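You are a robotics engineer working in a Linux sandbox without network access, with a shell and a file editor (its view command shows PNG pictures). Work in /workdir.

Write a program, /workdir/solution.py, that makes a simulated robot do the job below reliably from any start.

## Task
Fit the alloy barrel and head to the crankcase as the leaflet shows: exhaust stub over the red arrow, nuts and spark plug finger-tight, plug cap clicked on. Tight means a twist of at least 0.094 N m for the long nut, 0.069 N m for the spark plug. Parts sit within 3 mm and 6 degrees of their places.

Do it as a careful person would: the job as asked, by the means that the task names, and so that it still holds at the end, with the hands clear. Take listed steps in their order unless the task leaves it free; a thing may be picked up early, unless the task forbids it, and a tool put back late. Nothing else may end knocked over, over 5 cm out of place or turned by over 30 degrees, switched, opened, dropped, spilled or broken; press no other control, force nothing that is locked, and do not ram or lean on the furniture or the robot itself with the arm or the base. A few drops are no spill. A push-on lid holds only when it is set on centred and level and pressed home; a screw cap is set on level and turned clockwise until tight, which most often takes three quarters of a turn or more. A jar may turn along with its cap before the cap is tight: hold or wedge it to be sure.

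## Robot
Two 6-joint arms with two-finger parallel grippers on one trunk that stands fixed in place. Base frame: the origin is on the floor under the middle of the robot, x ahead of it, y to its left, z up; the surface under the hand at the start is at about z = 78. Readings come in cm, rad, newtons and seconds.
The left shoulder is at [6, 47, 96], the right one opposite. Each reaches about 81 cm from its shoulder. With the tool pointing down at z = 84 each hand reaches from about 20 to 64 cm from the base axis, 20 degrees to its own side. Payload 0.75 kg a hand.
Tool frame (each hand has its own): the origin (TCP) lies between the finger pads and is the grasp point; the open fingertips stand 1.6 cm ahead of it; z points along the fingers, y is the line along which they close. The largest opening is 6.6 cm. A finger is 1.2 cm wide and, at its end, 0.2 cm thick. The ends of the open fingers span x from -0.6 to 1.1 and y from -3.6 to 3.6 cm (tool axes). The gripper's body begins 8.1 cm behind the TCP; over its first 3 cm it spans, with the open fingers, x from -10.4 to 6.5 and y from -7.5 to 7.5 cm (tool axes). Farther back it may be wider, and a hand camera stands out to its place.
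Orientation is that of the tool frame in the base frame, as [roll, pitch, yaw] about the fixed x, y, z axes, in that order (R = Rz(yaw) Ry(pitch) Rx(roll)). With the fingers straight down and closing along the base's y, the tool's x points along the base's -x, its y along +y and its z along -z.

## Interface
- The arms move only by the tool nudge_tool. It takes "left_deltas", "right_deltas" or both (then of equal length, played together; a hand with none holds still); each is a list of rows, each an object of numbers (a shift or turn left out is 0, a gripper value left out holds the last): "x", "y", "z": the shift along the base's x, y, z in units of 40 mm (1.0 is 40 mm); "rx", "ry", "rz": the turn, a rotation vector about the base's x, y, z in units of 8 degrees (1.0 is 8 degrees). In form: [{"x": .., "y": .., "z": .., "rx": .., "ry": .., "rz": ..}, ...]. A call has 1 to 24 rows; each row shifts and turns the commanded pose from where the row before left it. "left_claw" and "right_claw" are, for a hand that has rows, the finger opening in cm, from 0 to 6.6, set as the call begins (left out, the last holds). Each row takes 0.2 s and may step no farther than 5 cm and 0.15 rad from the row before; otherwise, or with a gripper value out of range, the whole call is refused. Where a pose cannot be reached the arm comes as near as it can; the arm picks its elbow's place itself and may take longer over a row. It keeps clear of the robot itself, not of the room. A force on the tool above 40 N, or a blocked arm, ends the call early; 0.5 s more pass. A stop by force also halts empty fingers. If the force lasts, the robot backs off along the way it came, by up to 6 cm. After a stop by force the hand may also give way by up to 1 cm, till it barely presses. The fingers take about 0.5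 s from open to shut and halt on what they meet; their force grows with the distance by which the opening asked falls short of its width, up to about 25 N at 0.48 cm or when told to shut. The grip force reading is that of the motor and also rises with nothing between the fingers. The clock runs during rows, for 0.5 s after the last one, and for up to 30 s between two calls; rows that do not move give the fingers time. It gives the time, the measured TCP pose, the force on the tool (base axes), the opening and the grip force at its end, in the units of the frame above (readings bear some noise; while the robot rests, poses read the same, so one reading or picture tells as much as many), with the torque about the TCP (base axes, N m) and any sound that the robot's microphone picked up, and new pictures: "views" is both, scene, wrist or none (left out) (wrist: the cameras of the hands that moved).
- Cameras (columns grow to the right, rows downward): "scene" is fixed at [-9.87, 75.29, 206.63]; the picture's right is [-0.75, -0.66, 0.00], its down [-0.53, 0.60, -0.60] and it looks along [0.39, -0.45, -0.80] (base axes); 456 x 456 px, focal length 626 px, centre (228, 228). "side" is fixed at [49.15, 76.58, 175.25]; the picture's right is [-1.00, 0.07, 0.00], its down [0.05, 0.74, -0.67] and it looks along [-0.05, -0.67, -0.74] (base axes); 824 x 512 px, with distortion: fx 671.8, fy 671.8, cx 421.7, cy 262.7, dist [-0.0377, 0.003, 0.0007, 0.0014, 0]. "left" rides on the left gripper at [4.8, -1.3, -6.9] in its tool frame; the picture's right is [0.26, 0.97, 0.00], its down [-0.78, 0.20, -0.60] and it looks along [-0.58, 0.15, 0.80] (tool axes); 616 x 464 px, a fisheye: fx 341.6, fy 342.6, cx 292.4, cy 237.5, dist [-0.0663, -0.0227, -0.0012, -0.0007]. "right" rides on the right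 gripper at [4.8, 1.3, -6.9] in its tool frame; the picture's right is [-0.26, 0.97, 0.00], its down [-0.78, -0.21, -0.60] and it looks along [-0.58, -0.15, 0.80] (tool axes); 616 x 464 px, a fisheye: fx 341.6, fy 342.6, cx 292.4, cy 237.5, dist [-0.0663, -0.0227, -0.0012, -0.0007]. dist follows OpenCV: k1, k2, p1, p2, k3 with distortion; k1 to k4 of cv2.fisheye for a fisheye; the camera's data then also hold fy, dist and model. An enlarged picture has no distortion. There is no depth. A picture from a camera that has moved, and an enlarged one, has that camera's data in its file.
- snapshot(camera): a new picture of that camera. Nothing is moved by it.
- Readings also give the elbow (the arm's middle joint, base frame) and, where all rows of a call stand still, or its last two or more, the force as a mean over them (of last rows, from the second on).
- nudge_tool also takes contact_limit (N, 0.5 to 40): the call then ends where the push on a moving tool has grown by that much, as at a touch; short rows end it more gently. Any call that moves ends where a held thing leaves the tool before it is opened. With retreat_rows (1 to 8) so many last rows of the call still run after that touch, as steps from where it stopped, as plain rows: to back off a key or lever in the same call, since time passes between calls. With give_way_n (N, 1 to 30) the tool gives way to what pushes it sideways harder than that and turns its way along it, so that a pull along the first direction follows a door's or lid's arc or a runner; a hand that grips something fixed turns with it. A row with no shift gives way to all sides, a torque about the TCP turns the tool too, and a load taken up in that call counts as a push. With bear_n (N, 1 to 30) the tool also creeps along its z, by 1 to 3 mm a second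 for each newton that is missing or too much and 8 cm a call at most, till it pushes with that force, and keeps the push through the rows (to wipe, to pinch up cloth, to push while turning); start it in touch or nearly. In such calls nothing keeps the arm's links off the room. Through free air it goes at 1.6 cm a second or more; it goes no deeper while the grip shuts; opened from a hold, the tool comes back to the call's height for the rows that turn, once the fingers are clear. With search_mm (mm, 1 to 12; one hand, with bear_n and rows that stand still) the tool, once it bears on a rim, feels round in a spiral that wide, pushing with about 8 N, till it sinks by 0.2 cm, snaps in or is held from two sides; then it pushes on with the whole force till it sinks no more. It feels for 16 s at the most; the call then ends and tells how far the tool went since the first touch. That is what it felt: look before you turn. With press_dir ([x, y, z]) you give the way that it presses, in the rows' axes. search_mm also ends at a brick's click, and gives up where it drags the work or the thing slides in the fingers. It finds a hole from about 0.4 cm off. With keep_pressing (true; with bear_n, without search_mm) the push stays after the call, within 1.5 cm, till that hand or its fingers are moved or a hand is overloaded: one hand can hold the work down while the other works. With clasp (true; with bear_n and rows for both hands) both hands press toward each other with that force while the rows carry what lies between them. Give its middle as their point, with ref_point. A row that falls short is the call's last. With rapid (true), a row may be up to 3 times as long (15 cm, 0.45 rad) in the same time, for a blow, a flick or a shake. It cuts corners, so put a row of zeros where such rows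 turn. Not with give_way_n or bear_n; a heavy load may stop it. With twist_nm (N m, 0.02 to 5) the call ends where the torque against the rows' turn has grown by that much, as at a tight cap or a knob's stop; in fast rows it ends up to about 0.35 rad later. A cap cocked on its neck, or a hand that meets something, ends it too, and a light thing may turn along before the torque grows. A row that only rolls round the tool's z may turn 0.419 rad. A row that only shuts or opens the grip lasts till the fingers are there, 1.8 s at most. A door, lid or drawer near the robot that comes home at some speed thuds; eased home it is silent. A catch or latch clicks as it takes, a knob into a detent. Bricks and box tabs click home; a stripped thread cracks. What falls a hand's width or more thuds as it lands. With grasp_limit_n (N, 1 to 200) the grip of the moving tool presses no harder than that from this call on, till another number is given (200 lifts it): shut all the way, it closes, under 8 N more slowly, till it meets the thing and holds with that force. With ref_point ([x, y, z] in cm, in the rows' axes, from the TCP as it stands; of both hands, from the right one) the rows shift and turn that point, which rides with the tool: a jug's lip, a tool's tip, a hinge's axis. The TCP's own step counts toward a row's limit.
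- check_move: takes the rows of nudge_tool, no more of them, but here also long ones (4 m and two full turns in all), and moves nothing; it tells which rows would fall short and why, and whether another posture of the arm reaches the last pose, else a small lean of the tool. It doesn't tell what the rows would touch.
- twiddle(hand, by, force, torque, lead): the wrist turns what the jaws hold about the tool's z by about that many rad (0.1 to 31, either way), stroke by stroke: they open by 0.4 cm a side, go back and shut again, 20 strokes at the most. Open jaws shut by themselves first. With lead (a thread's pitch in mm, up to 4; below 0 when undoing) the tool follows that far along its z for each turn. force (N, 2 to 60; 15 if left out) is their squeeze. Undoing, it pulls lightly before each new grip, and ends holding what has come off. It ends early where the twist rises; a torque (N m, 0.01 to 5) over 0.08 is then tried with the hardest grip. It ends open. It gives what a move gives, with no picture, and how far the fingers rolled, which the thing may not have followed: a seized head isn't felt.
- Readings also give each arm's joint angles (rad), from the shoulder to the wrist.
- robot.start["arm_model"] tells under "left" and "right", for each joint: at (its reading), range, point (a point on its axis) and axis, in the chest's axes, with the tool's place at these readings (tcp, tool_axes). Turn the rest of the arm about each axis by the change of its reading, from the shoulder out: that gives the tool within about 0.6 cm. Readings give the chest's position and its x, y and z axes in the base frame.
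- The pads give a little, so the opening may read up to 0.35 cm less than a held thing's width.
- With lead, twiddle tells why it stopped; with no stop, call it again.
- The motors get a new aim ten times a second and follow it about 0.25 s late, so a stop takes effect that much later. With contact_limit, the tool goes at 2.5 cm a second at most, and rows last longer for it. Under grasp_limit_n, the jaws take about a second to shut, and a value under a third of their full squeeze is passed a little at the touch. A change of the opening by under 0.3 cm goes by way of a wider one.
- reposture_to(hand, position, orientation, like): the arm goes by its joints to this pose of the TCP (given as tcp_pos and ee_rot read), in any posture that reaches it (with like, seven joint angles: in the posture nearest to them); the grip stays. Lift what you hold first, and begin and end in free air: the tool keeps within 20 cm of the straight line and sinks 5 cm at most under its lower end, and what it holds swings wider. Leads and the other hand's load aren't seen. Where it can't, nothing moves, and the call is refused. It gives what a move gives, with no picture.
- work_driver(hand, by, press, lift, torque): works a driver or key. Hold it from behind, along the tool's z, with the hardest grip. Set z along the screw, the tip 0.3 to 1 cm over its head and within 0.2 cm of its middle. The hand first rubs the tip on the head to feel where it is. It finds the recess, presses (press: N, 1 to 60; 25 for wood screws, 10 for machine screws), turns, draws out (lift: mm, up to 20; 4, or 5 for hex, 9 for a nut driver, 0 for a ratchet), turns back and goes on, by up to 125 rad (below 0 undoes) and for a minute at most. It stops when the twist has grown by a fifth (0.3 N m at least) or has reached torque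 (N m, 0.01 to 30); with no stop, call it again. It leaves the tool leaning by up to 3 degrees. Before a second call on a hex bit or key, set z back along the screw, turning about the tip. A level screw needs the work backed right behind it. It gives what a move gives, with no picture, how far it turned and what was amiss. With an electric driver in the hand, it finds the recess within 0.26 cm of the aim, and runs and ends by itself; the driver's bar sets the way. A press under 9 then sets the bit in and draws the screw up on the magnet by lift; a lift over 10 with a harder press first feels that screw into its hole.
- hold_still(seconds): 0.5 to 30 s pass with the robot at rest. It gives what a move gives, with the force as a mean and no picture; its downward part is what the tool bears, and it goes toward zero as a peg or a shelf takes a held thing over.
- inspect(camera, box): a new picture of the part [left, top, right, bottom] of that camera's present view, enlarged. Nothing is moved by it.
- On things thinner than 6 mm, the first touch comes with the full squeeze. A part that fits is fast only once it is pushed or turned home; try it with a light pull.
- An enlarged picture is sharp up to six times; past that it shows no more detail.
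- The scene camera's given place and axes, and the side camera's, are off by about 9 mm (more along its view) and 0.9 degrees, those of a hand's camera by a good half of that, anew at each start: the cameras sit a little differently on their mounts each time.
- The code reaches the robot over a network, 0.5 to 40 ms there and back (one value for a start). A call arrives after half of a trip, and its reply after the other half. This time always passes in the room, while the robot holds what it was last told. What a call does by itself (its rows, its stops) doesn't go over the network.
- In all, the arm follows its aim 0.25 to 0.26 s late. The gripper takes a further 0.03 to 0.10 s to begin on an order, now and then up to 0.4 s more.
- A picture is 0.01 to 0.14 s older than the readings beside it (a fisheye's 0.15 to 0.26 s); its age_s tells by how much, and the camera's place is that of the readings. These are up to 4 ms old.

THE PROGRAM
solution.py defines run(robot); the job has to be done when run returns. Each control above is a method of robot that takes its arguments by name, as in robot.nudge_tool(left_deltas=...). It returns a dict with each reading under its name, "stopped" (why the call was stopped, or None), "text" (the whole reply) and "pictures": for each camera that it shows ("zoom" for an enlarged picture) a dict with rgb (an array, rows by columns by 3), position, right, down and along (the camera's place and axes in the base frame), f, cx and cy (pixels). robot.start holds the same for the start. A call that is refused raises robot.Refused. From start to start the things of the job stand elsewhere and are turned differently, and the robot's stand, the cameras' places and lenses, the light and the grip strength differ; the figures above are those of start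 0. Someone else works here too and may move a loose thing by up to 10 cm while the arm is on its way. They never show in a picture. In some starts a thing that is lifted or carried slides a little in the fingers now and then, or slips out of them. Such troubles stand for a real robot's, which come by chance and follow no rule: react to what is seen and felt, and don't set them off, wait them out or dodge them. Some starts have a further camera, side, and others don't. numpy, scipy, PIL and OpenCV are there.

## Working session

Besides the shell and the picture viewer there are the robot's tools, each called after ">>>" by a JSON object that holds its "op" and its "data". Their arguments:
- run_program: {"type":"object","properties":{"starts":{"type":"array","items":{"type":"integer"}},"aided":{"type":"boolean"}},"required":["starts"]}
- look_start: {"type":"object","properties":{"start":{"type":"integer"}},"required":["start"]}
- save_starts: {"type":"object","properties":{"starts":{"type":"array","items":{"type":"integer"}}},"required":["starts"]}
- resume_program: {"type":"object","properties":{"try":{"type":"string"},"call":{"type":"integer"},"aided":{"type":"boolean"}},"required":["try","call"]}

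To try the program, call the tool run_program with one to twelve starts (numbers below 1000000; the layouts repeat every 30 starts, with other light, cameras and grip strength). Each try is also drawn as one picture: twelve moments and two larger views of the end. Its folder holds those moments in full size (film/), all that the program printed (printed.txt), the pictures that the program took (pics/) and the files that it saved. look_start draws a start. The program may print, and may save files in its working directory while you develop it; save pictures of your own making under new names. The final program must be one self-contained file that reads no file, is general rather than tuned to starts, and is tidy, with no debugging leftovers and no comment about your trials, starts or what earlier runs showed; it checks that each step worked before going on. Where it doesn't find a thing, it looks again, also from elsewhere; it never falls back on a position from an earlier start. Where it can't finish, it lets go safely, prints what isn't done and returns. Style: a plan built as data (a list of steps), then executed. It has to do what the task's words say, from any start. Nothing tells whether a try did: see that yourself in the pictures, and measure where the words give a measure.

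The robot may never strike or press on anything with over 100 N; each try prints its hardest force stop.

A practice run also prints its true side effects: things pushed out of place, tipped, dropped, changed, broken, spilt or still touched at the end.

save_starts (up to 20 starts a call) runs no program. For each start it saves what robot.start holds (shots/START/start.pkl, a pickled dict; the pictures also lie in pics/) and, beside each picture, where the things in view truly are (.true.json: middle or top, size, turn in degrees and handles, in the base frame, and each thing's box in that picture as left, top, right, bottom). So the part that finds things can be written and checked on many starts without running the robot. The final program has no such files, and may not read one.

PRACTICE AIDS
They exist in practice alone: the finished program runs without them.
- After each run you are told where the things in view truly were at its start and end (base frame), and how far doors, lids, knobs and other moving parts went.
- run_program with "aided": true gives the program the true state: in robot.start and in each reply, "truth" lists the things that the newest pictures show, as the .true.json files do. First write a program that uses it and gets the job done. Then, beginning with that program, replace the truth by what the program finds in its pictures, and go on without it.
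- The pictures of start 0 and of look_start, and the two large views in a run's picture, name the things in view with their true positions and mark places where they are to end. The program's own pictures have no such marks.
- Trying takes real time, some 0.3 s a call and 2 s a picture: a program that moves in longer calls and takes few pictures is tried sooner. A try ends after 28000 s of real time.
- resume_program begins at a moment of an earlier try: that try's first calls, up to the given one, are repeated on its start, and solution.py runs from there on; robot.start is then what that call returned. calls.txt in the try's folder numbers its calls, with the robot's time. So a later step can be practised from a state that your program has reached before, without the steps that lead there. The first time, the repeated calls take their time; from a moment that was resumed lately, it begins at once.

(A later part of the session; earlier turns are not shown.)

```bash
cd /workdir && cat src/a_*.py src/b_*.py
```

```text
import collections
import functools
import itertools
import math

import cv2
import numpy as np
from scipy.sparse.csgraph import dijkstra
from scipy.spatial import ConvexHull, cKDTree

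cv2.setNumThreads(1)

# ---------------------------------------------------------------- geometry (cm, rad)

DEG = np.pi / 180
EX, EY, EZ = np.eye(3)
norm = np.linalg.norm


def unit(v):
    v = np.asarray(v, float)
    return v / np.maximum(norm(v, axis=-1, keepdims=True), 1e-12)


def wrap(angle, period=2 * np.pi):
    return (angle + period / 2) % period - period / 2


def shift(x, y=None, z=None):
    pose = np.eye(4)
    pose[:3, 3] = x if y is None else (x, y, z)
    return pose


def turn(vector):
    pose = np.eye(4)
    pose[:3, :3] = cv2.Rodrigues(np.asarray(vector, float))[0]
    return pose


def turn_of(pose):
    """The rotation vector of a pose."""
    r = pose[:3, :3]
    sine = np.array([r[2, 1] - r[1, 2], r[0, 2] - r[2, 0], r[1, 0] - r[0, 1]]) / 2
    angle = np.arctan2(norm(sine), (np.trace(r) - 1) / 2)
    return unit(sine) * angle if angle < 3 else cv2.Rodrigues(r.copy())[0].ravel()


def inv(pose):
    out = np.eye(4)
    out[:3, :3] = pose[:3, :3].T
    out[:3, 3] = -pose[:3, 3] @ pose[:3, :3]
    return out


def apply(pose, points):
    return np.asarray(points, float) @ pose[:3, :3].T + pose[:3, 3]


def pose_of(six):
    """The pose with this shift and rotation vector."""
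    pose = turn(six[3:])
    pose[:3, 3] = six[:3]
    return pose


def six_of(pose):
    return np.r_[pose[:3, 3], turn_of(pose)]


def moved(pose, six):
    """A pose after a shift, and a turn about its own origin, both in base axes."""
    out = turn(six[3:]) @ pose
    out[:3, 3] = pose[:3, 3] + six[:3]
    return out


def spun(pose, angle, point):
    """A pose after a turn about the upright through a point."""
    return shift(point) @ turn(EZ * angle) @ shift(-point) @ pose


def flat(x, y, z, yaw=0.0):
    return pose_of([x, y, z, 0, 0, yaw])


def frame(origin, z, x):
    """The pose at origin with this z axis, and its x axis as near to x as can be."""
    pose = shift(origin)
    pose[:3, 2] = unit(z)
    pose[:3, 1] = unit(np.cross(z, x))
    pose[:3, 0] = np.cross(pose[:3, 1], pose[:3, 2])
    return pose


def blend(a, b, part):
    """The pose that lies this part of the way from a to b."""
    return moved(a, part * np.r_[(b - a)[:3, 3], turn_of(b @ inv(a))])


def apart(a, b):
    """Distance and angle between two poses."""
    return norm(a[:3, 3] - b[:3, 3]), norm(turn_of(inv(a) @ b))


def yaw_of(pose):
    return np.arctan2(pose[1, 0], pose[0, 0])


def tilt_of(pose):
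    return np.arccos(np.clip(pose[2, 2], -1, 1))


def ring(radius, count=24, centre=(0, 0), start=0.0):
    angles = start + np.arange(count) * 2 * np.pi / count
    return np.c_[np.cos(angles), np.sin(angles)] * radius + centre


def rectangle(half_x, half_y, radius=0.0, centre=(0, 0), steps=5):
    """The outline of a rectangle with round corners."""
    points = []
    for k, (sx, sy) in enumerate([(1, 1), (-1, 1), (-1, -1), (1, -1)]):
        for angle in (k + np.linspace(0, 1, steps + 1 if radius else 1)) * np.pi / 2:
            points.append([sx * (half_x - radius) + radius * np.cos(angle),
                           sy * (half_y - radius) + radius * np.sin(angle)])
    return np.array(points) + centre


def at_height(outline, z):
    return np.c_[outline, np.full(len(outline), z)]


class Shape:
    """A rigid thing: points on its edges and round flanks, and convex solids that fill it."""

    def __init__(self, spacing):
        self.spacing = spacing
        self.edges = np.zeros((0, 6))     # point, tangent
        self.flanks = np.zeros((0, 8))    # point on the axis, axis, radius, slope
        self.planes = np.zeros((0, 4))    # of all solids; inside is negative
        self.firsts = []                  # each solid's first plane
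        self.solids = []                  # each solid's corners

    def _along(self, length):
        count = max(1, int(length / self.spacing + 0.37))
        return (np.arange(count)[:, None] + 0.5) / count

    def line(self, a, b):
        a, b = np.asarray(a, float), np.asarray(b, float)
        points = a + self._along(norm(b - a)) * (b - a)
        self.edges = np.r_[self.edges, np.c_[points, np.tile(unit(b - a), (len(points), 1))]]
        return self

    def loop(self, outline, z):
        points = at_height(outline, z)
        for a, b in zip(points, np.roll(points, -1, axis=0)):
            self.line(a, b)
        return self

    def circle(self, radius, z, centre=(0, 0)):
        spokes = ring(1, max(14, int(2 * np.pi * radius / self.spacing)))
        tangents = at_height(spokes[:, ::-1] * [-1, 1], 0)
        self.edges = np.r_[self.edges, np.c_[at_height(spokes * radius + centre, z), tangents]]
        return self

    def solid(self, corners):
        planes = np.unique(ConvexHull(corners).equations.round(6), axis=0)
        self.firsts.append(len(self.planes))
        self.planes = np.r_[self.planes, planes]
        self.solids.append(corners)
        return self

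    def prism(self, outline, z0, z1):
        return self.solid(np.r_[at_height(outline, z0), at_height(outline, z1)])

    def cone(self, r0, z0, r1, z1, centre=(0, 0)):
        part = self._along(z1 - z0)
        rows = np.tile([*centre, z0, 0, 0, 1, r0, (r1 - r0) / (z1 - z0)], (len(part), 1))
        rows[:, [2, 6]] += part * [z1 - z0, r1 - r0]
        self.flanks = np.r_[self.flanks, rows]
        sides = 8 if max(r0, r1) < 0.4 else 14
        return self.solid(np.r_[at_height(ring(r0, sides, centre), z0),
                                at_height(ring(r1, sides, centre), z1)])

    def add(self, other, pose):
        """Joins another shape, placed at pose, to this one."""
        r, e, f = pose[:3, :3].T, other.edges, other.flanks
        self.edges = np.r_[self.edges, np.c_[apply(pose, e[:, :3]), e[:, 3:] @ r]]
        self.flanks = np.r_[self.flanks, np.c_[apply(pose, f[:, :3]), f[:, 3:6] @ r, f[:, 6:]]]
        self.firsts += [len(self.planes) + k for k in other.firsts]
        self.planes = np.r_[self.planes, other.planes @ inv(pose)]
        self.solids += [apply(pose, corners) for corners in other.solids]
        return self

    def hides(self, points, eye, grow=-0.015):
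        """Which of the points cannot be seen from the eye, all in the shape's own frame."""
        start = (points @ self.planes[:, :3].T + self.planes[:, 3] - grow).astype(np.float32)
        rate = ((eye - points) @ self.planes[:, :3].T).astype(np.float32)
        cross = -start / np.where(rate == 0, np.float32(1e-9), rate)
        enter = np.maximum.reduceat(np.where(rate < 0, cross, 0), self.firsts, axis=1)
        leave = np.minimum.reduceat(np.where(rate < 0, 1, cross), self.firsts, axis=1)
        return (np.maximum(enter, 0) < np.minimum(leave, 1)).any(axis=1)

    def gap(self, points):
        """About how far each point lies outside the shape; negative inside."""
        outside = points @ self.planes[:, :3].T + self.planes[:, 3]
        return np.maximum.reduceat(outside, self.firsts, axis=1).min(axis=1)

    def outline(self, eye):
        """Points and tangents of the edges and silhouettes that are seen from the eye."""
        centre, axis, radius, slope = np.split(self.flanks, [3, 6, 7], axis=1)
        height = ((eye - centre) * axis).sum(axis=1, keepdims=True)
        radial = eye - centre - height * axis
        cosine = (radius + slope * height) / np.maximum(norm(radial, axis=1, keepdims=True), 1e-9)
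        sine = np.sqrt(np.maximum(0, 1 - cosine ** 2))
        rows = [self.edges]
        for side in (1, -1):
            spoke = cosine * unit(radial) + side * sine * np.cross(axis, unit(radial))
            rows.append(np.c_[centre + radius * spoke, axis + slope * spoke][sine[:, 0] > 0.1])
        rows = np.concatenate(rows)
        rows = rows[~self.hides(rows[:, :3], eye)]
        return rows[:, :3], rows[:, 3:]
# ---------------------------------------------------------------- the arms

UPPER_ARM, ELBOW_CRANK, FOREARM, HAND_LENGTH = 30.0, 5.955, 30.0, 19.96
LINKS = [(0, 0, 0), (0, 0, 0), (ELBOW_CRANK, 0, UPPER_ARM), (0, 0, FOREARM), (0, 0, 0),
         (0, 0, HAND_LENGTH)]
JOINT_AXES = [2, 1, 1, 2, 1, 2]
LOWEST = np.array([-2.9, -1.4, 0.5, -2.0, 0.25, -2.95])
HIGHEST = np.array([2.9, 1.17, 2.6, 2.0, 2.1, 2.95])
PLAY = np.array([0.001, 0.009, 0.004, 0.001, 0.001, 0.001])     # by which friction holds a joint back
FULL_OPENING = 6.6
TIP = 1.6                           # the fingertips, ahead of the tool's origin
PAD = np.array([0.32, 0, TIP])      # the middle of their ends
ROW_KEYS, ROW_UNITS = ("x", "y", "z", "rx", "ry", "rz"), np.repeat([4, 8 * DEG], 3)


class Setback(Exception):
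    """Something did not go as planned, and may be tried again."""


def link_poses(q):
    """The poses of the six links, from the shoulder; the last is the tool's."""
    poses, pose = [], np.eye(4)
    for angle, offset, axis in zip(q, LINKS, JOINT_AXES):
        c, s, (x, y, z) = math.cos(angle), math.sin(angle), offset
        pose = pose @ np.array([[c, -s, 0, x], [s, c, 0, y], [0, 0, 1, z], [0, 0, 0, 1]] if axis == 2
                               else [[c, 0, s, x], [0, 1, 0, y], [-s, 0, c, z], [0, 0, 0, 1]])
        poses.append(pose)
    return poses


def joint_rates(q, point=(0, 0, 0)):
    """How a point of the tool shifts, and the tool turns, with each joint (base axes)."""
    poses = link_poses(q)
    axes = np.array([pose[:3, k] for pose, k in zip(poses, JOINT_AXES)])
    levers = apply(poses[-1], point) - np.array([pose[:3, 3] for pose in poses])
    return np.c_[np.cross(axes, levers), axes].T


def joints_for(pose):
    """The elbow-up joint angles for a tool pose given from the shoulder, or None."""
    x, y, z = pose[:3, 3] - HAND_LENGTH * pose[:3, 2]
    upper, crank = math.hypot(UPPER_ARM, ELBOW_CRANK), math.atan2(ELBOW_CRANK, UPPER_ARM)
    cosine = (x * x + y * y + z * z - upper ** 2 - FOREARM ** 2) / (2 * upper * FOREARM)
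    if abs(cosine) >= 1:
        return None
    bend = math.acos(cosine)
    lean = (math.atan2(math.hypot(x, y), z)
            - math.atan2(FOREARM * math.sin(bend), upper + FOREARM * cosine))
    q = [math.atan2(y, x), lean - crank, bend + crank]
    r = link_poses(q)[-1][:3, :3].T @ pose[:3, :3]
    return np.array(q + [math.atan2(r[1, 2], r[0, 2]), math.acos(max(-1, min(r[2, 2], 1))),
                         math.atan2(r[2, 1], -r[2, 0])])


def lens_pixels(picture, local):
    """Where points, given in a hand camera's axes, lie in its fisheye picture."""
    angle = np.arctan2(norm(local[:, :2], axis=1), local[:, 2])[:, None]
    angle = np.minimum(angle, 1.3)
    bent = angle * (1 + sum(k * angle ** (2 * i + 2) for i, k in enumerate(picture["dist"])))
    return unit(local[:, :2]) * bent * [picture["f"], picture["fy"]] + [picture["cx"], picture["cy"]]


class Arm:
    """One arm: its readings, the errors that they bear, and its plain moves."""

    def __init__(self, robot, side):
        self.robot, self.side = robot, side
        self.outward = 1 if side == "left" else -1
        self.shoulder = np.add(robot.start["chest position"],
                               robot.start["arm_model"][side]["point"][1])
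        self.errors = np.zeros(15)        # joint offsets, shift of the stand, pose of the camera
        self.slack = np.zeros(6)          # where each joint's aim lies within its play
        self.drag = self.pushed = 0.0     # the upward force in a free descent, and beyond that at its end
        self.steady = False               # whether it has come to rest for a picture
        self.held = self.pinch = None     # the thing in the fingers, and how it was taken
        self.grip = None                  # its pose in the tool
        self.sounds = []                  # what was heard while it moved
        self.take(robot.start)
        self.aim = link_poses(self.q)[-1]  # the commanded pose
        self.lens = robot.start["pictures"][side]
        self.mount = inv(self.tool()) @ frame(self.lens["position"], self.lens["along"],
                                              self.lens["right"])

    def take(self, reply):
        """Notes the readings of a reply; the tool's place refines the coarse joint angles."""
        def reading(name):
            return np.array(reply[f"{self.side}_{name}"], float)
        q = np.delete(reading("joint angles"), 2) * np.where(np.equal(JOINT_AXES, 2), -self.outward, 1)
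        roll, pitch, yaw = reading("ee_rot")
        tool = link_poses(q)[-1]
        miss = np.r_[reading("tcp_pos") - self.shoulder - tool[:3, 3],
                     turn_of(turn(EZ * yaw) @ turn(EY * pitch) @ turn(EX * roll) @ inv(tool))]
        weights = np.array([0.07, 0.07, 0.07, 1, 1, 1])
        rates = joint_rates(q) * weights[:, None]
        self.q = q + np.linalg.solve(rates.T @ rates + np.eye(6), rates.T @ (miss * weights))
        self.force = reading("mean force" if f"{self.side}_mean force" in reply else "wrist_force")
        self.opening = float(reading("gripper_width"))
        self.sounds += [line for line in reply["text"].splitlines() if line.startswith("heard")]
        self.reply = reply

    def stand(self):
        return shift(self.shoulder + self.errors[6:9])

    def tool(self, q=None):
        return self.stand() @ link_poses((self.q if q is None else q) + self.errors[:6])[-1]

    def eye(self):
        """The camera's pose in the tool."""
        return pose_of(self.errors[9:]) @ self.mount

    def rates(self, point=(0, 0, 0), q=None):
        return joint_rates((self.q if q is None else q) + self.errors[:6], point)

    def solve(self, pose, leeway=0.0):
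        """The joint readings at which the tool truly has this pose, or None."""
        q = joints_for(inv(self.stand()) @ pose)
        if q is None:
            return None
        q -= self.errors[:6]
        return q if (q > LOWEST - leeway).all() and (q < HIGHEST + leeway).all() else None

    def bearing(self, point):
        return math.atan2(point[1] - self.shoulder[1], point[0] - self.shoulder[0])

    def leaning(self, point, lean=0.0, roll=0.0, sway=0.0):
        """The tool's pose at a point: downward, but leaning away from the shoulder and sideways."""
        return (shift(point) @ turn(EZ * self.bearing(point)) @ turn(EX * sway)
                @ turn(EY * (np.pi - lean)) @ turn(EZ * roll))

    def command(self, poses, claw=None, **options):
        """Shifts and turns the commanded pose by the steps between these poses, one a row."""
        steps = [np.r_[(b - a)[:3, 3], turn_of(b @ inv(a))] for a, b in zip(poses, poses[1:])]
        rows = [dict(zip(ROW_KEYS, (step / ROW_UNITS).round(6).tolist())) for step in steps]
        for step in steps:
            self.aim = moved(self.aim, step)
        self.steady = claw is None and not np.any(np.round(steps, 6))
        if claw is not None:
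            options[f"{self.side}_claw"] = float(np.clip(claw, 0, FULL_OPENING))
        for first in range(0, len(rows), 24):
            self.take(self.robot.nudge_tool(**{f"{self.side}_deltas": rows[first:first + 24]},
                                            **options))
            if self.reply["stopped"]:
                self.restart()
                if "torque grew" in self.reply["stopped"]:
                    return
                raise Setback(f"the {self.side} arm was stopped: {self.reply['stopped']}")

    def restart(self):
        """Notes that the robot has set its aim to where the tool is."""
        self.aim, self.slack, self.steady = link_poses(self.q)[-1], np.zeros(6), False

    def send(self, goals, **options):
        """Moves through these joint angles, one a row, taking up the play of joints that turn back."""
        last, poses = self.q, [link_poses(self.q + self.slack)[-1]]
        for goal in goals:
            self.slack, last = np.clip(self.slack + 2 * (goal - last), -PLAY, PLAY), goal
            poses.append(link_poses(goal + self.slack)[-1])
        self.command(poses, **options)

    def stay(self, rows=1, **options):
        self.send([self.q] * rows, **options)

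    def jaws(self, opening):
        if opening == 0 or abs(opening - self.opening) > 0.1:
            self.stay(3, claw=opening)

    def lead(self):
        """By how much the commanded pose is shifted and turned from the tool."""
        tool = link_poses(self.q)[-1]
        return np.r_[(self.aim - tool)[:3, 3], turn_of(self.aim @ inv(tool))]

    def ease(self, lead):
        """Takes a push off the tool, by going back to the lead that it had before."""
        goal = moved(link_poses(self.q)[-1], lead)
        self.command([blend(self.aim, goal, part) for part in np.linspace(0, 1, 4)])

    def follow(self, path, speed=18.0, **options):
        """Moves along a path of joint angles, at most this fast (cm/s), easing in and out."""
        corners = np.array([self.q] + list(path))
        dense = np.concatenate([np.linspace(a, b, int(np.abs(b - a).max() / 0.05) + 1, endpoint=False)
                                for a, b in zip(corners, corners[1:])] + [corners[-1:]])
        poses = [link_poses(q)[-1] for q in dense]
        steps = np.array([apart(a, b) for a, b in zip(poses, poses[1:])]) / [0.2 * speed, 0.118]
        steps = np.maximum(steps.max(axis=1), np.abs(np.diff(dense, axis=0)).max(axis=1) / 0.2)
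        gone = np.r_[0, np.cumsum(steps + 1e-9)]
        for count in itertools.count(1):
            paces = np.minimum(1, 0.5 * np.minimum(np.arange(count) + 1, count - np.arange(count)))
            if paces.sum() >= gone[-1]:
                break
        marks = np.cumsum(paces) / paces.sum() * gone[-1]
        self.send(np.array([np.interp(marks, gone, joint) for joint in dense.T]).T, **options)

    def line(self, start, end, leeway=0.0):
        """The joint angles along the straight way between two poses, or None."""
        length, angle = apart(start, end)
        parts = np.linspace(0, 1, int(max(length / 1.5, angle / 0.15)) + 2)[1:]
        path = [self.solve(blend(start, end, part), leeway) for part in parts]
        if any(q is None for q in path) or np.abs(np.diff(path, axis=0)).max(initial=0) > 1:
            return None
        return path

    def straight(self, pose, speed=8.0, **options):
        path = self.line(self.tool(), pose, leeway=0.05)
        if path is None:
            raise Setback(f"the {self.side} arm cannot reach far enough")
        self.follow(path, speed, **options)

    def lift(self, by, speed=8.0):
        self.straight(shift(0, 0, by) @ self.tool(), speed)

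    def roll(self, angle, pace, twist):
        """Turns about the pads' middle line, by pace (rad) a row; tells whether a twist (N m) ended it."""
        angles = np.linspace(0, angle, int(abs(angle) / pace) + 2)
        self.command([self.aim @ spun(np.eye(4), part, PAD) for part in angles], twist_nm=twist, rapid=pace > 0.14)
        return bool(self.reply["stopped"])

    def poise(self, pose, within, point=(0, 0, 0), tries=12):
        """Comes down to a pose, noting what force the joints' friction feigns, and settles there."""
        self.straight(pose, 5.0)
        self.drag = self.force[2]
        self.settle(pose, within, point, tries)

    def sink(self, height, push=7.0):
        """Goes straight down to a height, or till something holds it up with this force (N), which
        it then takes off again. Tells how far above the height it is left."""
        left, lead = self.tool()[2, 3] - height, self.lead()
        for _ in range(30):
            if left < 0.04:
                break
            step, before = np.clip(max(min(left, 0.6), left / 3), 0.15, 1.2), left
            self.lift(-step, 3.0)
            left = self.tool()[2, 3] - height
            if self.force[2] < self.drag + 3:
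                lead = self.lead()
            elif self.force[2] > self.drag + push * (1 if before - left < 0.5 * step else 1.6):
                break
        self.pushed = self.force[2] - self.drag
        if self.pushed > 4:
            self.ease(lead)
        return left

    def settle(self, pose, within=0.06, point=(0, 0, 0), tries=12):
        """Works against the joints' friction till a point of the tool is this near to its goal.
        The last millimetres sideways are left to the wrist, whose joints stick least."""
        for attempt in range(tries):
            tool = self.tool()
            miss = np.r_[apply(pose, point) - apply(tool, point), turn_of(pose @ inv(tool))]
            rough = abs(miss[2]) > 0.1 + within + 0.03 * attempt or norm(miss[3:]) > (
                0.008 + 0.06 * within + 0.002 * attempt)
            if not rough and norm(miss[:2]) < within:
                return True
            step, rates = np.zeros(6), self.rates(point)
            if rough or norm(miss[:2]) > 0.3:
                step = np.linalg.solve(rates, miss)
            else:
                step[3:5] = np.linalg.solve(rates[:2, 3:5], miss[:2]) * 0.6
            self.follow([self.q + step * min(1, 0.15 / np.abs(step).max())], speed=8.0)
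        return False

    def look(self, points, margin):
        """An enlarged picture, by this hand's camera, of some points and a margin round them;
        None if they are out of view."""
        if not self.steady:
            self.stay()
        camera = self.tool() @ self.eye()
        local = apply(inv(camera), np.atleast_2d(points))
        pixels, size = lens_pixels(self.lens, local), np.array(self.lens["rgb"].shape[1::-1])
        inside = ((pixels > 0) & (pixels < size)).all(axis=1)
        if not inside.any():
            return None
        low, high = pixels[inside].min(axis=0), pixels[inside].max(axis=0)
        half = (high - low).max() / 2 + np.arctan(margin / norm(local.mean(axis=0))) * self.lens["f"]
        half = np.clip(half, 35, 190)
        middle = np.clip((low + high) / 2, half, size - half)
        box = np.r_[middle - half, middle + half].round().astype(int).tolist()
        picture = self.robot.inspect(camera=self.side, box=box)["pictures"]["zoom"]
        return View(picture, camera, [(fingers(self.opening), self.tool())])
```

```bash
cd /workdir && cat src/c_*.py src/d_*.py src/e_*.py src/f_*.py
```

```text
# ---------------------------------------------------------------- fitting shapes to pictures

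class View:
    """An undistorted picture, its camera's pose, and the things that may hide others in it."""

    def __init__(self, picture, pose, screens=()):
        self.rgb = picture["rgb"]
        self.f = picture["f"]
        self.centre = np.array([picture["cx"], picture["cy"]]) - 0.5
        self.size = np.array(self.rgb.shape[1::-1])
        self.pose = pose
        self.screens = list(screens)
        self.tones = cv2.GaussianBlur(100 * np.log(self.rgb.astype(np.float32) + 40), (0, 0), 0.9)
        self._slopes = {}

    def project(self, points):
        local = apply(inv(self.pose), points)
        return local[..., :2] / np.maximum(local[..., 2:], 0.1) * self.f + self.centre

    def rays(self, pixels):
        return unit(at_height((np.atleast_2d(pixels) - self.centre) / self.f, 1)) @ self.pose[:3, :3].T

    def on_level(self, pixels, z):
        """Where the rays through these pixels meet the level z."""
        rays, eye = self.rays(pixels), self.pose[:3, 3]
        return eye + rays * (z - eye[2]) / np.minimum(rays[:, 2:], -0.02)

    def shows(self, points, screens=()):
        pixels = self.project(points)
        shown = ((pixels > 3) & (pixels < self.size - 4)).all(axis=1)
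        for shape, pose in self.screens + list(screens):
            if shown.any():
                back = inv(pose)
                shown[shown] = ~shape.hides(apply(back, points[shown]),
                                            apply(back, self.pose[:3, 3]), grow=0.06)
        return shown

    def outline(self, shape, pose, screens=()):
        """The shape's visible edge points (own frame), their pixels and the edges' normals."""
        points, tangents = shape.outline(apply(inv(pose), self.pose[:3, 3]))
        shown = self.shows(apply(pose, points), screens)
        points, tangents = points[shown], tangents[shown]
        pixels = self.project(apply(pose, points))
        along = unit(self.project(apply(pose, points + 0.01 * tangents)) - pixels)
        return points, pixels, along[:, ::-1] * [-1, 1]

    def sample(self, image, pixels):
        return cv2.remap(image, pixels.astype(np.float32), None, cv2.INTER_LINEAR,
                         borderMode=cv2.BORDER_REPLICATE)

    def edges_near(self, pixels, normals, reach):
        """Offsets along the normals, and strengths (0 to 1), of the picture's edges nearby."""
        steps = np.arange(-reach - 2, reach + 3)
        comb = pixels[:, None] + steps[:, None] * normals[:, None]
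        side = normals[:, None, ::-1] * [-1.5, 1.5]
        tones = sum(self.sample(self.tones, comb + k * side) for k in (-1, 0, 1)) / 3
        slope = norm(tones[:, 2:] - tones[:, :-2], axis=2) / 2
        before, here, after = slope[:, :-2], slope[:, 1:-1], slope[:, 2:]
        peak = (here > before) & (here >= after) & (here > 1.2)
        offsets = steps[2:-2] + 0.5 * (after - before) / np.maximum(2 * here - before - after, 1e-6)
        return np.where(peak, offsets, 0), peak * here ** 2 / (here ** 2 + 25)

    def slopes(self, scale):
        """For eight directions, how clear an edge across that direction each pixel shows."""
        if scale not in self._slopes:
            small = cv2.resize(self.tones, None, fx=1 / scale, fy=1 / scale,
                               interpolation=cv2.INTER_AREA)
            gx, gy = (cv2.Sobel(small, -1, *d) / 8 for d in ((1, 0), (0, 1)))
            xx, xy, yy = (gx * gx).sum(axis=2), (gx * gy).sum(axis=2), (gy * gy).sum(axis=2)
            power = xx + yy + 1e-6
            angles = np.arange(8, dtype=np.float32)[:, None, None] * np.float32(np.pi / 4)
            agree = (np.cos(angles) * (xx - yy) + np.sin(angles) * 2 * xy) / power
            self._slopes[scale] = (np.maximum(agree, 0) ** 2 - 0.2) * power / (power + 20) / 0.8
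        return self._slopes[scale]

    def best_shift(self, pixels, normals, reach, scale):
        """The shift, within reach pixels, that lays an outline best on edges, and its score."""
        slopes, r = self.slopes(scale), int(np.ceil(reach / scale))
        slopes = np.pad(slopes, ((0, 0), (r, r + 1), (r, r + 1)))
        cells = np.round((pixels + 0.5) / scale - 0.5).astype(int)
        bins = np.round(np.arctan2(normals[:, 1], normals[:, 0]) * 8 / np.pi).astype(int) % 8
        total = np.zeros((2 * r + 1, 2 * r + 1), np.float32)
        for (x, y), k in zip(cells, bins):
            total += slopes[k, y:y + 2 * r + 1, x:x + 2 * r + 1]
        _, score, _, where = cv2.minMaxLoc(total)
        return (np.array(where) - r) * scale, score / max(len(cells), 1)


class Fit:
    """A fitted pose, its information matrix (own frame), and how many edge points agree."""

    def __init__(self, pose, information=None, share=0.0, count=0):
        self.pose, self.information, self.share, self.count = pose, information, share, count


def doubt(pose, place, tilt, yaw=None, height=None, about=(0, 0, 0)):
    """Information matrix (own frame) of a pose known this well (cm, degrees) at one of its points."""
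    spread = np.r_[place, place, place if height is None else height,
                   np.array([tilt, tilt, tilt if yaw is None else yaw]) * DEG]
    to_base = np.kron(np.eye(2), pose[:3, :3])
    to_base[:3, 3:] = pose[:3, :3] @ np.cross(np.eye(3), about).T
    return to_base.T @ np.diag(spread ** -2.0) @ to_base


def slide_onto(view, shape, pose, reach, grain=0.15, level=False, screens=()):
    """Moves a pose across the view, by up to reach cm, to where its outline meets most edges."""
    points, pixels, normals = view.outline(shape, pose, screens)
    if len(points) < 12:
        return pose, 0.0
    middle = apply(pose, points.mean(axis=0))
    per_cm = view.f / max(apply(inv(view.pose), middle)[2], 1)
    step, score = view.best_shift(pixels, normals, min(reach * per_cm, 300),
                                  int(np.clip(round(grain * per_cm), 1, 12)))
    if level:
        moved = view.on_level(view.project(middle) + step, middle[2])[0] - middle
    else:
        moved = view.pose[:3, :2] @ step / per_cm
    return shift(moved) @ pose, score


def edge_rates(view, pose, points, normals):
    """How far (pixels) each edge point moves along its normal with each of the pose's freedoms."""
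    relative = inv(view.pose) @ pose
    local = apply(relative, points)
    depth = local[:, 2:]
    rate = np.c_[normals, -(normals * local[:, :2] / depth).sum(axis=1)] * view.f / depth
    rate = rate @ relative[:3, :3]
    return np.c_[rate, np.cross(points, rate)]


def fit_shape(views, shape, pose, prior, reach=0.3, screens=(), mean=None):
    """Refines a pose, at most reach cm off, till the shape's outline lies on the pictures' edges."""
    mean = pose if mean is None else mean
    fit = Fit(pose)
    for width in (reach, reach / 2, reach / 4, reach / 8, 0):
        rates, offsets, strengths, sigmas = [], [], [], []
        for view in views:
            points, pixels, normals = view.outline(shape, pose, screens)
            if len(points) < 8:
                continue
            rate = edge_rates(view, pose, points, normals)
            sigma = np.clip(max(width / 2, 0.015) * np.median(norm(rate[:, :3], axis=1)), 0.8, 20)
            offset, strength = view.edges_near(pixels, normals, int(2.5 * sigma + 2))
            best = np.argsort(-strength, axis=1)[:, :5]
            rates.append(rate)
            offsets.append(np.take_along_axis(offset, best, axis=1))
            strengths.append(np.take_along_axis(strength, best, axis=1))
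            sigmas.append(np.full((len(points), 1), sigma))
        if not rates:
            return Fit(pose)
        rate, offset, strength, sigma = map(np.concatenate, (rates, offsets, strengths, sigmas))
        step, drift = np.zeros(6), six_of(inv(mean) @ pose)
        for _ in range(6):
            near = np.exp(-0.5 * ((offset - (rate @ step)[:, None]) / sigma) ** 2)
            match = strength * near
            match /= match.sum(axis=1, keepdims=True) + 0.1
            information = rate.T @ (rate * match.sum(axis=1, keepdims=True) / sigma ** 2)
            pull = rate.T @ (match * offset / sigma ** 2).sum(axis=1)
            step = np.linalg.solve(information + prior, pull - prior @ drift)
        pose = pose @ pose_of(step)
        agree = ((near > 0.3) & (strength > 0.12)).any(axis=1)
        fit = Fit(pose, information, agree.mean(), agree.sum())
    return fit
# ---------------------------------------------------------------- shapes of the hand and the parts

TABLE, BOARD_TOP = 78.0, 79.2
BOARD_HALF = np.array([13.5, 31.5])
PEGS = [(-9, y, 0.3, 0.9) for y in (-7.5, -2.5, 2.5, 7.5)] + [(-5, 27.5, 0.6, 1.2), (4.5, 27.5, 1.35, 1.4)]
RISERS = [(-7.8, 14.5), (-7.8, 20.5), (6, 14.2), (6, 19.8)]
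RISER_HEIGHT = 0.8
LEAFLET = np.array([[x, y, z] for x, z in ((16, -1.2), (24.4, 25.5), (35, -1.2)) for y in (0, 48)])
FOOT_HALF = np.array([7.46, 6.77])
STUDS = rectangle(2.8, 2.8)
PLATE_TOP, DECK, STUD_TOP = 1.09, 10.75, 20.1


def finger_corners(opening, depth):
    """The four corners of one finger's cross-section, this far behind its tip."""
    inner, outer = 0.106 * depth, min(0.165 + 0.458 * depth, 2.1 + 0.106 * depth)
    back, front = max(-0.15 - 0.369 * depth, -2.8), 0.856 + 0.192 * depth + 0.5 * (depth > 5.5)
    return np.array([[x, opening / 2 + y, TIP - depth] for x in (back, front) for y in (inner, outer)])


def fingers(opening):
    shape = Shape(0.12)
    for mirror in ([1, 1, 1], [1, -1, 1]):
        tip, middle, knee, root = (finger_corners(opening, d) * mirror for d in (0, 4, 5, 7.5))
        shape.solid(np.r_[tip, knee]).solid(np.r_[knee, root])
        shape.line(tip[0], tip[2]).line(tip[1], tip[3]).line(tip[2], tip[3])
        for k in (0, 3):
            shape.line(tip[k], middle[k])
    return shape


@functools.lru_cache(64)
def hand_balls(opening, outward):
    """Balls (middle, radius) that cover the hand, its body with some room to spare."""
    balls = [[x, y, -10, 2.5] for x in (-1.6, 1.6) for y in np.linspace(-6, 6, 7)]
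    balls += [[5.4, -1.4 * outward, -7.8, 2.2], [-8.2, 0, -13, 4.1], [-4.5, 0, -13, 2.6]]
    balls += [[0, 0, z, 4.0] for z in (-13.5, -17, -20)]
    for depth in (0, 0.5, 1, 1.6, 2.3, 3.1, 4, 5, 6, 7, 8.3):
        a, b, c, d = finger_corners(opening, depth)
        count = int(norm(a - c) / 0.9) + 2
        for x, y, z in np.r_[np.linspace(a, c, count), np.linspace(b, d, count)]:
            balls += [[x, y, z, 0.04 * depth], [x, -y, z, 0.04 * depth]]
    return np.array(balls)


def plate(half, corner, z0, z1, bore=None):
    """A square plate with round corners and a hole for each stud."""
    shape = Shape(0.3).loop(rectangle(half, half, corner), z1)
    for stud in STUDS:
        shape.circle(0.39, z1, stud)
    if bore:
        shape.circle(bore, z1)
    return shape.prism(rectangle(half, half, corner, steps=3), z0, z1)


def gasket_shape(half, corner, bore):
    shape, rim, hole = Shape(0.3), rectangle(half, half, corner, steps=3), ring(bore, 16, start=np.pi / 16)
    shape.edges = plate(half, corner, 0, 0.1, bore).edges
    for k in range(16):
        shape.prism(np.r_[rim[[k - 1, k]], hole[[k - 1, k]]], 0, 0.1)
    return shape


def hexagon(across, z0, z1):
    """A hexagon with two flats facing along y."""
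    corners = ring(across / 3 ** 0.5, 6)
    shape = Shape(0.12).loop(corners, z0).loop(corners, z1).prism(corners, z0, z1)
    for corner in corners:
        shape.line([*corner, z0], [*corner, z1])
    return shape


def fixtures_shape():
    """What stands on and round the parts board, from the middle of the board's top."""
    shape = Shape(1.0)
    for x, y, radius, height in PEGS:
        shape.prism(ring(radius, 6, (x, y)), 0, height)
    for centre in RISERS:
        shape.prism(rectangle(1.9, 0.65, centre=centre), 0, RISER_HEIGHT)
    for xs, ys, top in [((-28, -3), (-73, -53), 13),      # vice
                        ((11, 32), (-65, -42), -0.6),     # rag
                        ((24, 60), (-73, 0), 22)]:        # tins and bottles
        shape.prism(np.array(list(itertools.product(xs, ys))), -2, top)
    return shape.solid(LEAFLET)


def workplace_shape():
    board, table = rectangle(*BOARD_HALF), rectangle(39, 82, centre=(21, 9))
    return fixtures_shape().loop(board, 0).prism(board, -2, 0).prism(table, -8, TABLE - BOARD_TOP)


def crankcase_shape():
    foot, deck = rectangle(*FOOT_HALF), rectangle(3.9, 3.9, 1.0)
    shape = Shape(0.35).loop(foot, PLATE_TOP).loop(foot, 0.22).prism(foot, 0.22, PLATE_TOP)
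    shape.loop(np.array([[1.655, -4.74], [-1.655, -4.74], [0, -6.58]]), PLATE_TOP)
    for bolt in rectangle(6.4, 5.7):
        shape.circle(0.39, 1.37, bolt)
    shape.prism(rectangle(3.5, 4.2), PLATE_TOP, 6.79).prism(rectangle(3.9, 3.9, 1.0, steps=3), 6.79, DECK)
    shape.loop(deck, DECK).loop(deck, 6.79).circle(2.52, DECK)
    shape.cone(1.99, DECK, 1.99, 14.2).prism(ring(1.6, 10), 14.2, 14.9)
    for stud in STUDS:
        shape.cone(0.258, DECK, 0.258, STUD_TOP - 0.18, stud).circle(0.19, STUD_TOP - 0.08, stud)
    for side in (1, -1):
        shaft = Shape(0.2).cone(0.75, 4.8, 0.59, 6.19).circle(0.59, 6.19).prism(ring(1.6, 8), 3, 4.8)
        shape.add(shaft, frame([0, 0, 5.05], side * EX, EZ))
    return shape


def barrel_shape():
    shape = plate(4.67, 1.55, 7.67, 8.0, bore=2.06)
    for z in 2.87 + 0.718 * np.arange(7):
        shape.add(Shape(0.6).loop(rectangle(4.68, 4.68, 1.55), z + 0.08), np.eye(4))
        shape.prism(rectangle(4.68, 4.68, 1.55, steps=3), z - 0.08, z + 0.08)
    flange = rectangle(3.95, 3.95, 1.1, steps=3)
    shape.loop(flange, 1.38).prism(flange, 1.38, 2.02).prism(ring(3.3, 8), 2, 7.7)
    stub = Shape(0.15).cone(1.34, 5.0, 1.34, 6.89).circle(1.34, 6.89).prism(ring(1.34, 10), 3, 5)
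    return shape.prism(ring(2.4, 12), 0, 1.4).add(stub, frame([0, 0, 4.14], -EY, EX))


def head_shape():
    shape = plate(4.695, 1.6, 0, 1.147).loop(rectangle(4.695, 4.695, 1.6), 0)
    shape.cone(1.066, 1.147, 1.066, 1.784).circle(1.066, 1.784).circle(0.53, 1.784)
    fins = [(x, side * 3.145, 1.425) for x in (-1.295, 0, 1.295) for side in (1, -1)]
    fins += [(side * x, 0, half) for x, half in ((2.8, 1.49), (4.347, 3.285)) for side in (1, -1)]
    for x, y, half in fins:
        outline = rectangle(0.116, half, centre=(x, y))
        shape.loop(outline, 2.94).prism(outline, 1.147, 2.94)
    return shape


def nut_shape():
    return hexagon(1.3, 0, 3.0).circle(0.34, 0).circle(0.34, 3.0)


def plug_shape():
    shape = hexagon(1.6, 1.87, 2.85).cone(0.49, 0, 0.49, 1.25).cone(0.79, 1.25, 0.79, 1.87).circle(0.79, 1.25)
    shape.cone(0.56, 2.85, 0.56, 5.3).circle(0.56, 2.85).cone(0.56, 5.3, 0.45, 5.7).circle(0.45, 5.7)
    return shape.cone(0.28, 5.7, 0.28, 6.3).circle(0.25, 6.38)


def cap_shape():
    shape = Shape(0.12).cone(1.1, 0, 1.1, 0.85).circle(1.1, 0.02).circle(1.1, 0.85)
    shape.cone(1.1, 0.85, 0.95, 1.1).circle(0.95, 1.1).cone(0.95, 1.1, 0.95, 4.0)
    return shape.cone(0.95, 4.0, 0.5, 4.97).circle(0.5, 4.97)
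# ---------------------------------------------------------------- kinds of things, and how to hold them

# A way to hold a thing: the tool's pose in its frame, its pose in the shut tool, its width between the
# fingers, their opening on the way, how poor a hold it is, and what the hold is good for.
Pinch = collections.namedtuple("Pinch", "pose grip width opening cost use")
TO_CARRY, TO_STAND, TO_MOUNT = range(3)
LYING = turn(EX * np.pi / 2)


def pinches(point, yaws, width, spare, pitches, mount=-1, cost=0.0, depth=0.0, skew=0):
    """The fingers close along y on a point, this deep from their tips, and pitch about that line; the
    whole is turned by each yaw (degrees). With a pitch up to mount the thing can be mounted. Fingers
    that come askew turn the thing square as they shut."""
    hands = [(pitch, turn(EZ * flip) @ turn(EY * (np.pi + pitch * DEG)) @ shift(EZ * depth - PAD))
             for flip in (0, np.pi) for pitch in pitches]
    places, askew = [turn(EZ * yaw * DEG) @ shift(point) for yaw in yaws], turn(EX * skew * DEG)
    return [Pinch(place @ askew @ hand, inv(place @ hand), width, min(width + 2 * spare, FULL_OPENING),
                  cost + abs(pitch) / 150 + abs(skew) / 15, int(abs(pitch) <= mount) + int(abs(pitch) <= 50))
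            for place in places for pitch, hand in hands]


def rod_pinches(width, height, others, steepest=135):
    """Ways to hold a small part: along its axis with the fingertips at a height, or anyhow at others."""
    holds = pinches(EZ * height, (0, 60, 120), width, 0.8, [0], mount=0)
    holds += pinches(EZ * height, (20, 40, 80, 100, 140, 160), width, 0.8, [0], mount=0, cost=0.4)
    styles = [(0.8, 0.4, 0, 0.2), (0.4, 0.15, 0, 1.2), (0.9, 0.3, 25, 0.2), (0.9, 0.3, -25, 0.2)]
    for (spare, depth, skew, cost), z, yaw in itertools.product(styles, others, range(0, 180, 15)):
        holds += pinches(EZ * z, [yaw], width, spare, np.arange(-steepest, steepest + 1, 7.5), depth=depth,
                         skew=skew, cost=cost + 0.2 * (yaw % 60 > 0) + 0.4 * abs(z - others[0]))
    return holds


def nut_pinches():
    """From either end, since both are alike."""
    holds, over = rod_pinches(1.3, 1.7, (1.6, 2.3, 0.9), 90), shift(0, 0, 3.0) @ turn(EX * np.pi)
    return holds + [pinch._replace(pose=over @ pinch.pose) for pinch in holds]


def gasket_pinches(rim, bore):
    """By one web, with a finger in the bore; the fingertips reach below it where there is room."""
    return [pinch for below, cost in ((0.4, 0.0), (-0.02, 1.0))
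            for pinch in pinches([0, (rim + bore) / 2, -below], range(0, 360, 90), rim - bore, 0.55,
                                 range(-40, 41, 10), mount=20, cost=cost)]


def barrel_pinches():
    """By the wall, with a finger in the bore, which lets a pitched finger in only a little way."""
    holds = pinches([0, 3.82, 6.3], range(0, 360, 90), 3.65, 0.8, (-10, 0, 10), mount=10, depth=0.15)
    for pitch, aside, skew in itertools.product((15, 22, 30, 38, -15, -22, -30, -38), (0, 20, -20), (0, 8, -8)):
        holds += pinches([-pitch / 55, 3.65, 7.0], range(aside, 340, 90), 3.95, 0.7, [pitch], mount=15,
                         cost=0.5 + abs(pitch) / 20 + abs(aside) / 40, skew=skew)
    return holds


def stud_pinches():
    """By the root of a stud, from outside."""
    around = pinches(EZ * (DECK + 1.8), range(0, 180, 15), 0.55, 0.7, (30, -30, 38, -38, 46, -46, 54, -54), depth=1.0)
    return [pinch._replace(pose=shift(*stud, 0) @ pinch.pose, grip=pinch.grip @ shift(*-stud, 0),
                           cost=unit(pinch.pose[:2, 2]) @ unit(stud))
            for stud in STUDS for pinch in around if unit(pinch.pose[:2, 2]) @ unit(stud) < -0.4]


class Kind:
    """A sort of thing: its shape, the turn after which it looks alike, and how it is held and rests.
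    Its bulk is what fingers meet: the shape, and a disc (radius, bottom, top) where it has a rim."""

    def __init__(self, name, shape, period=360, colour=None, holds=(), foot=0.0, lying=None, rim=None):
        self.name, self.shape, self.period, self.colour = name, shape, period * DEG, colour
        self.holds, self.foot = holds, foot
        self.pinches = Pinch(*map(np.array, zip(*holds))) if holds else None     # the holds as arrays
        self.bulk = Shape(1.0).add(shape, np.eye(4))
        if rim:
            self.bulk.prism(ring(rim[0] + 0.1, 20), *rim[1:])
        corners = np.concatenate(shape.solids)
        self.height = corners[:, 2].max()
        self.radius = norm(corners[:, :2], axis=1).max()
        self.middle = EZ * self.height / 2
        self.size = norm(corners - self.middle, axis=1).max()
        self.rests = [np.eye(4)] + ([] if lying is None else [shift(0, 0, lying) @ LYING @ shift(-self.middle)])
        points = np.concatenate(self.bulk.solids + [shape.edges[:, :3]])
        self.skin = points[np.unique(points // 0.8, axis=0, return_index=True)[1]]


FIXTURES = fixtures_shape()
WORKPLACE = Kind("board", workplace_shape())
CRANKCASE = Kind("crankcase", crankcase_shape(), 360, "blue", stud_pinches())
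BASE_GASKET = Kind("base gasket", gasket_shape(3.891, 0.99, 2.551), 90, "green",
                   gasket_pinches(4.85, 2.55), foot=4.9, rim=(4.85, 0, 0.1))
HEAD_GASKET = Kind("copper head gasket", gasket_shape(3.585, 0.8, 2.096), 90, "copper",
                   gasket_pinches(4.55, 2.1), foot=4.6, rim=(4.55, 0, 0.1))
BARREL = Kind("alloy barrel", barrel_shape(), 360, "metal", barrel_pinches(), foot=3.2, rim=(5.65, 1.4, 8.0))
HEAD = Kind("cylinder head", head_shape(), 180, "metal", foot=5.7, rim=(5.65, 0, 1.15),
            holds=pinches(EZ * 2.05, [90], 5.83, 0.5, range(-40, 41, 10), mount=20, depth=0.15))
NUT = Kind("long nut", nut_shape(), 60, "brass", nut_pinches(), foot=1.5, lying=0.65)
PLUG = Kind("spark plug", plug_shape(), 60, "metal", rod_pinches(1.05, 3.3, (3.6, 4.6)), foot=1.5, lying=0.8)
CAP = Kind("plug cap", cap_shape(), 0, "red", rod_pinches(1.95, 2.4, (2.2, 3.4)), foot=1.8, lying=1.0)
ENGINE = Kind("finished engine", CRANKCASE.shape, rim=(6.2, DECK, 22.0))
PARTS = [BASE_GASKET, HEAD_GASKET, BARREL, HEAD, NUT, NUT, NUT, NUT, PLUG, CAP]
# ---------------------------------------------------------------- the errors of the arms' readings

def spread_of(fit):
    """The information of a fit, cut down to what pictures and readings are good for."""
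    spread = 9 * np.linalg.inv(fit.information + np.eye(6)) + np.diag([0.03] * 3 + [0.002] * 3) ** 2
    return np.linalg.inv(spread)


def carried_by(pose):
    """How a pose changes, in its own frame, when the frame that it is given in shifts and turns."""
    rates = np.kron(np.eye(2), pose[:3, :3].T)
    rates[:3, 3:] = pose[:3, :3].T @ np.cross(np.eye(3), pose[:3, 3]).T
    return rates


class Calibration:
    """Finds the arms' errors from how their cameras see the fingers and things that stand still."""

    def __init__(self, arms):
        self.arms = arms
        self.places = []        # the poses of the things sighted
        self.marks = {}         # thing -> the number of its place, as long as it stays there
        self.levels = {}        # number of a place -> the height at which it probably lies level
        self.sightings = []

    def has_seen(self, arm, thing):
        return any(seer is arm and mark == self.marks.get(thing, -1) for seer, _, mark, *_ in self.sightings)

    def note(self, arm, view, fit, thing=None):
        """Notes a sighting of a thing or, without one, of the arm's own fingers."""
        if thing is not None and thing not in self.marks:
            self.marks[thing] = len(self.places)
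            self.levels[len(self.places)] = BOARD_TOP + RISER_HEIGHT * (thing.kind.height < 1)
            self.places.append(fit.pose)
        self.sightings.append((arm, arm.q, self.marks.get(thing), inv(view.pose) @ fit.pose, spread_of(fit)))

    def terms(self, size):
        """For each thing known: how it changes with the unknowns, how far off it is, its weight."""
        columns = 15 * len(self.arms) + 6 * np.arange(len(self.places))
        for arm, q, mark, seen, weight in self.sightings:
            rates, first, pose = np.zeros((6, size)), 15 * self.arms.index(arm), arm.eye() @ seen
            rates[:, first + 9:first + 15] = carried_by(pose)
            if mark is not None:
                place = arm.tool(q) @ pose
                rates[:, first:first + 9] = (np.kron(np.eye(2), place[:3, :3].T)
                                             @ np.c_[arm.rates(pose[:3, 3], q), np.eye(6, 3)])
                rates[:, columns[mark]:columns[mark] + 6] = -np.eye(6)
                pose = inv(self.places[mark]) @ place
            yield rates, six_of(pose), weight
        for mark, level in self.levels.items():
            rates, pose = np.zeros((3, size)), self.places[mark]
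            rates[:, columns[mark] + 2:columns[mark] + 5] = np.eye(3)
            yield (rates, np.array([pose[2, 3] - level, pose[2, 1], -pose[2, 0]]),
                   np.diag([0.03 ** -2, 0.002 ** -2, 0.002 ** -2]))

    def solve(self):
        known = 15 * len(self.arms)
        size = known + 6 * len(self.places)
        usual = np.r_[np.array([1, 1, 1, 3, 3, 3]) * DEG, [0.6] * 6, [0.6 * DEG] * 3]
        stiffness = np.r_[np.tile(usual ** -2, len(self.arms)), np.full(size - known, 1e-4)]
        for tolerance in (1e5, 1e4, 1e3, 200, 50, 20, 20, 20):
            information = np.diag(stiffness)
            pull = stiffness * np.concatenate([arm.errors for arm in self.arms] + [np.zeros(size - known)])
            for rates, miss, weight in self.terms(size):
                weighted = rates.T @ weight / (1 + miss @ weight @ miss / tolerance)
                information += weighted @ rates
                pull += weighted @ miss
            step = -np.linalg.solve(information, pull)
            for arm, change in zip(self.arms, step[:known].reshape(-1, 15)):
                arm.errors = arm.errors + change
            self.places = [pose @ pose_of(change)
                           for pose, change in zip(self.places, step[known:].reshape(-1, 6))]
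        for thing, mark in self.marks.items():
            thing.pose = self.places[mark]
```

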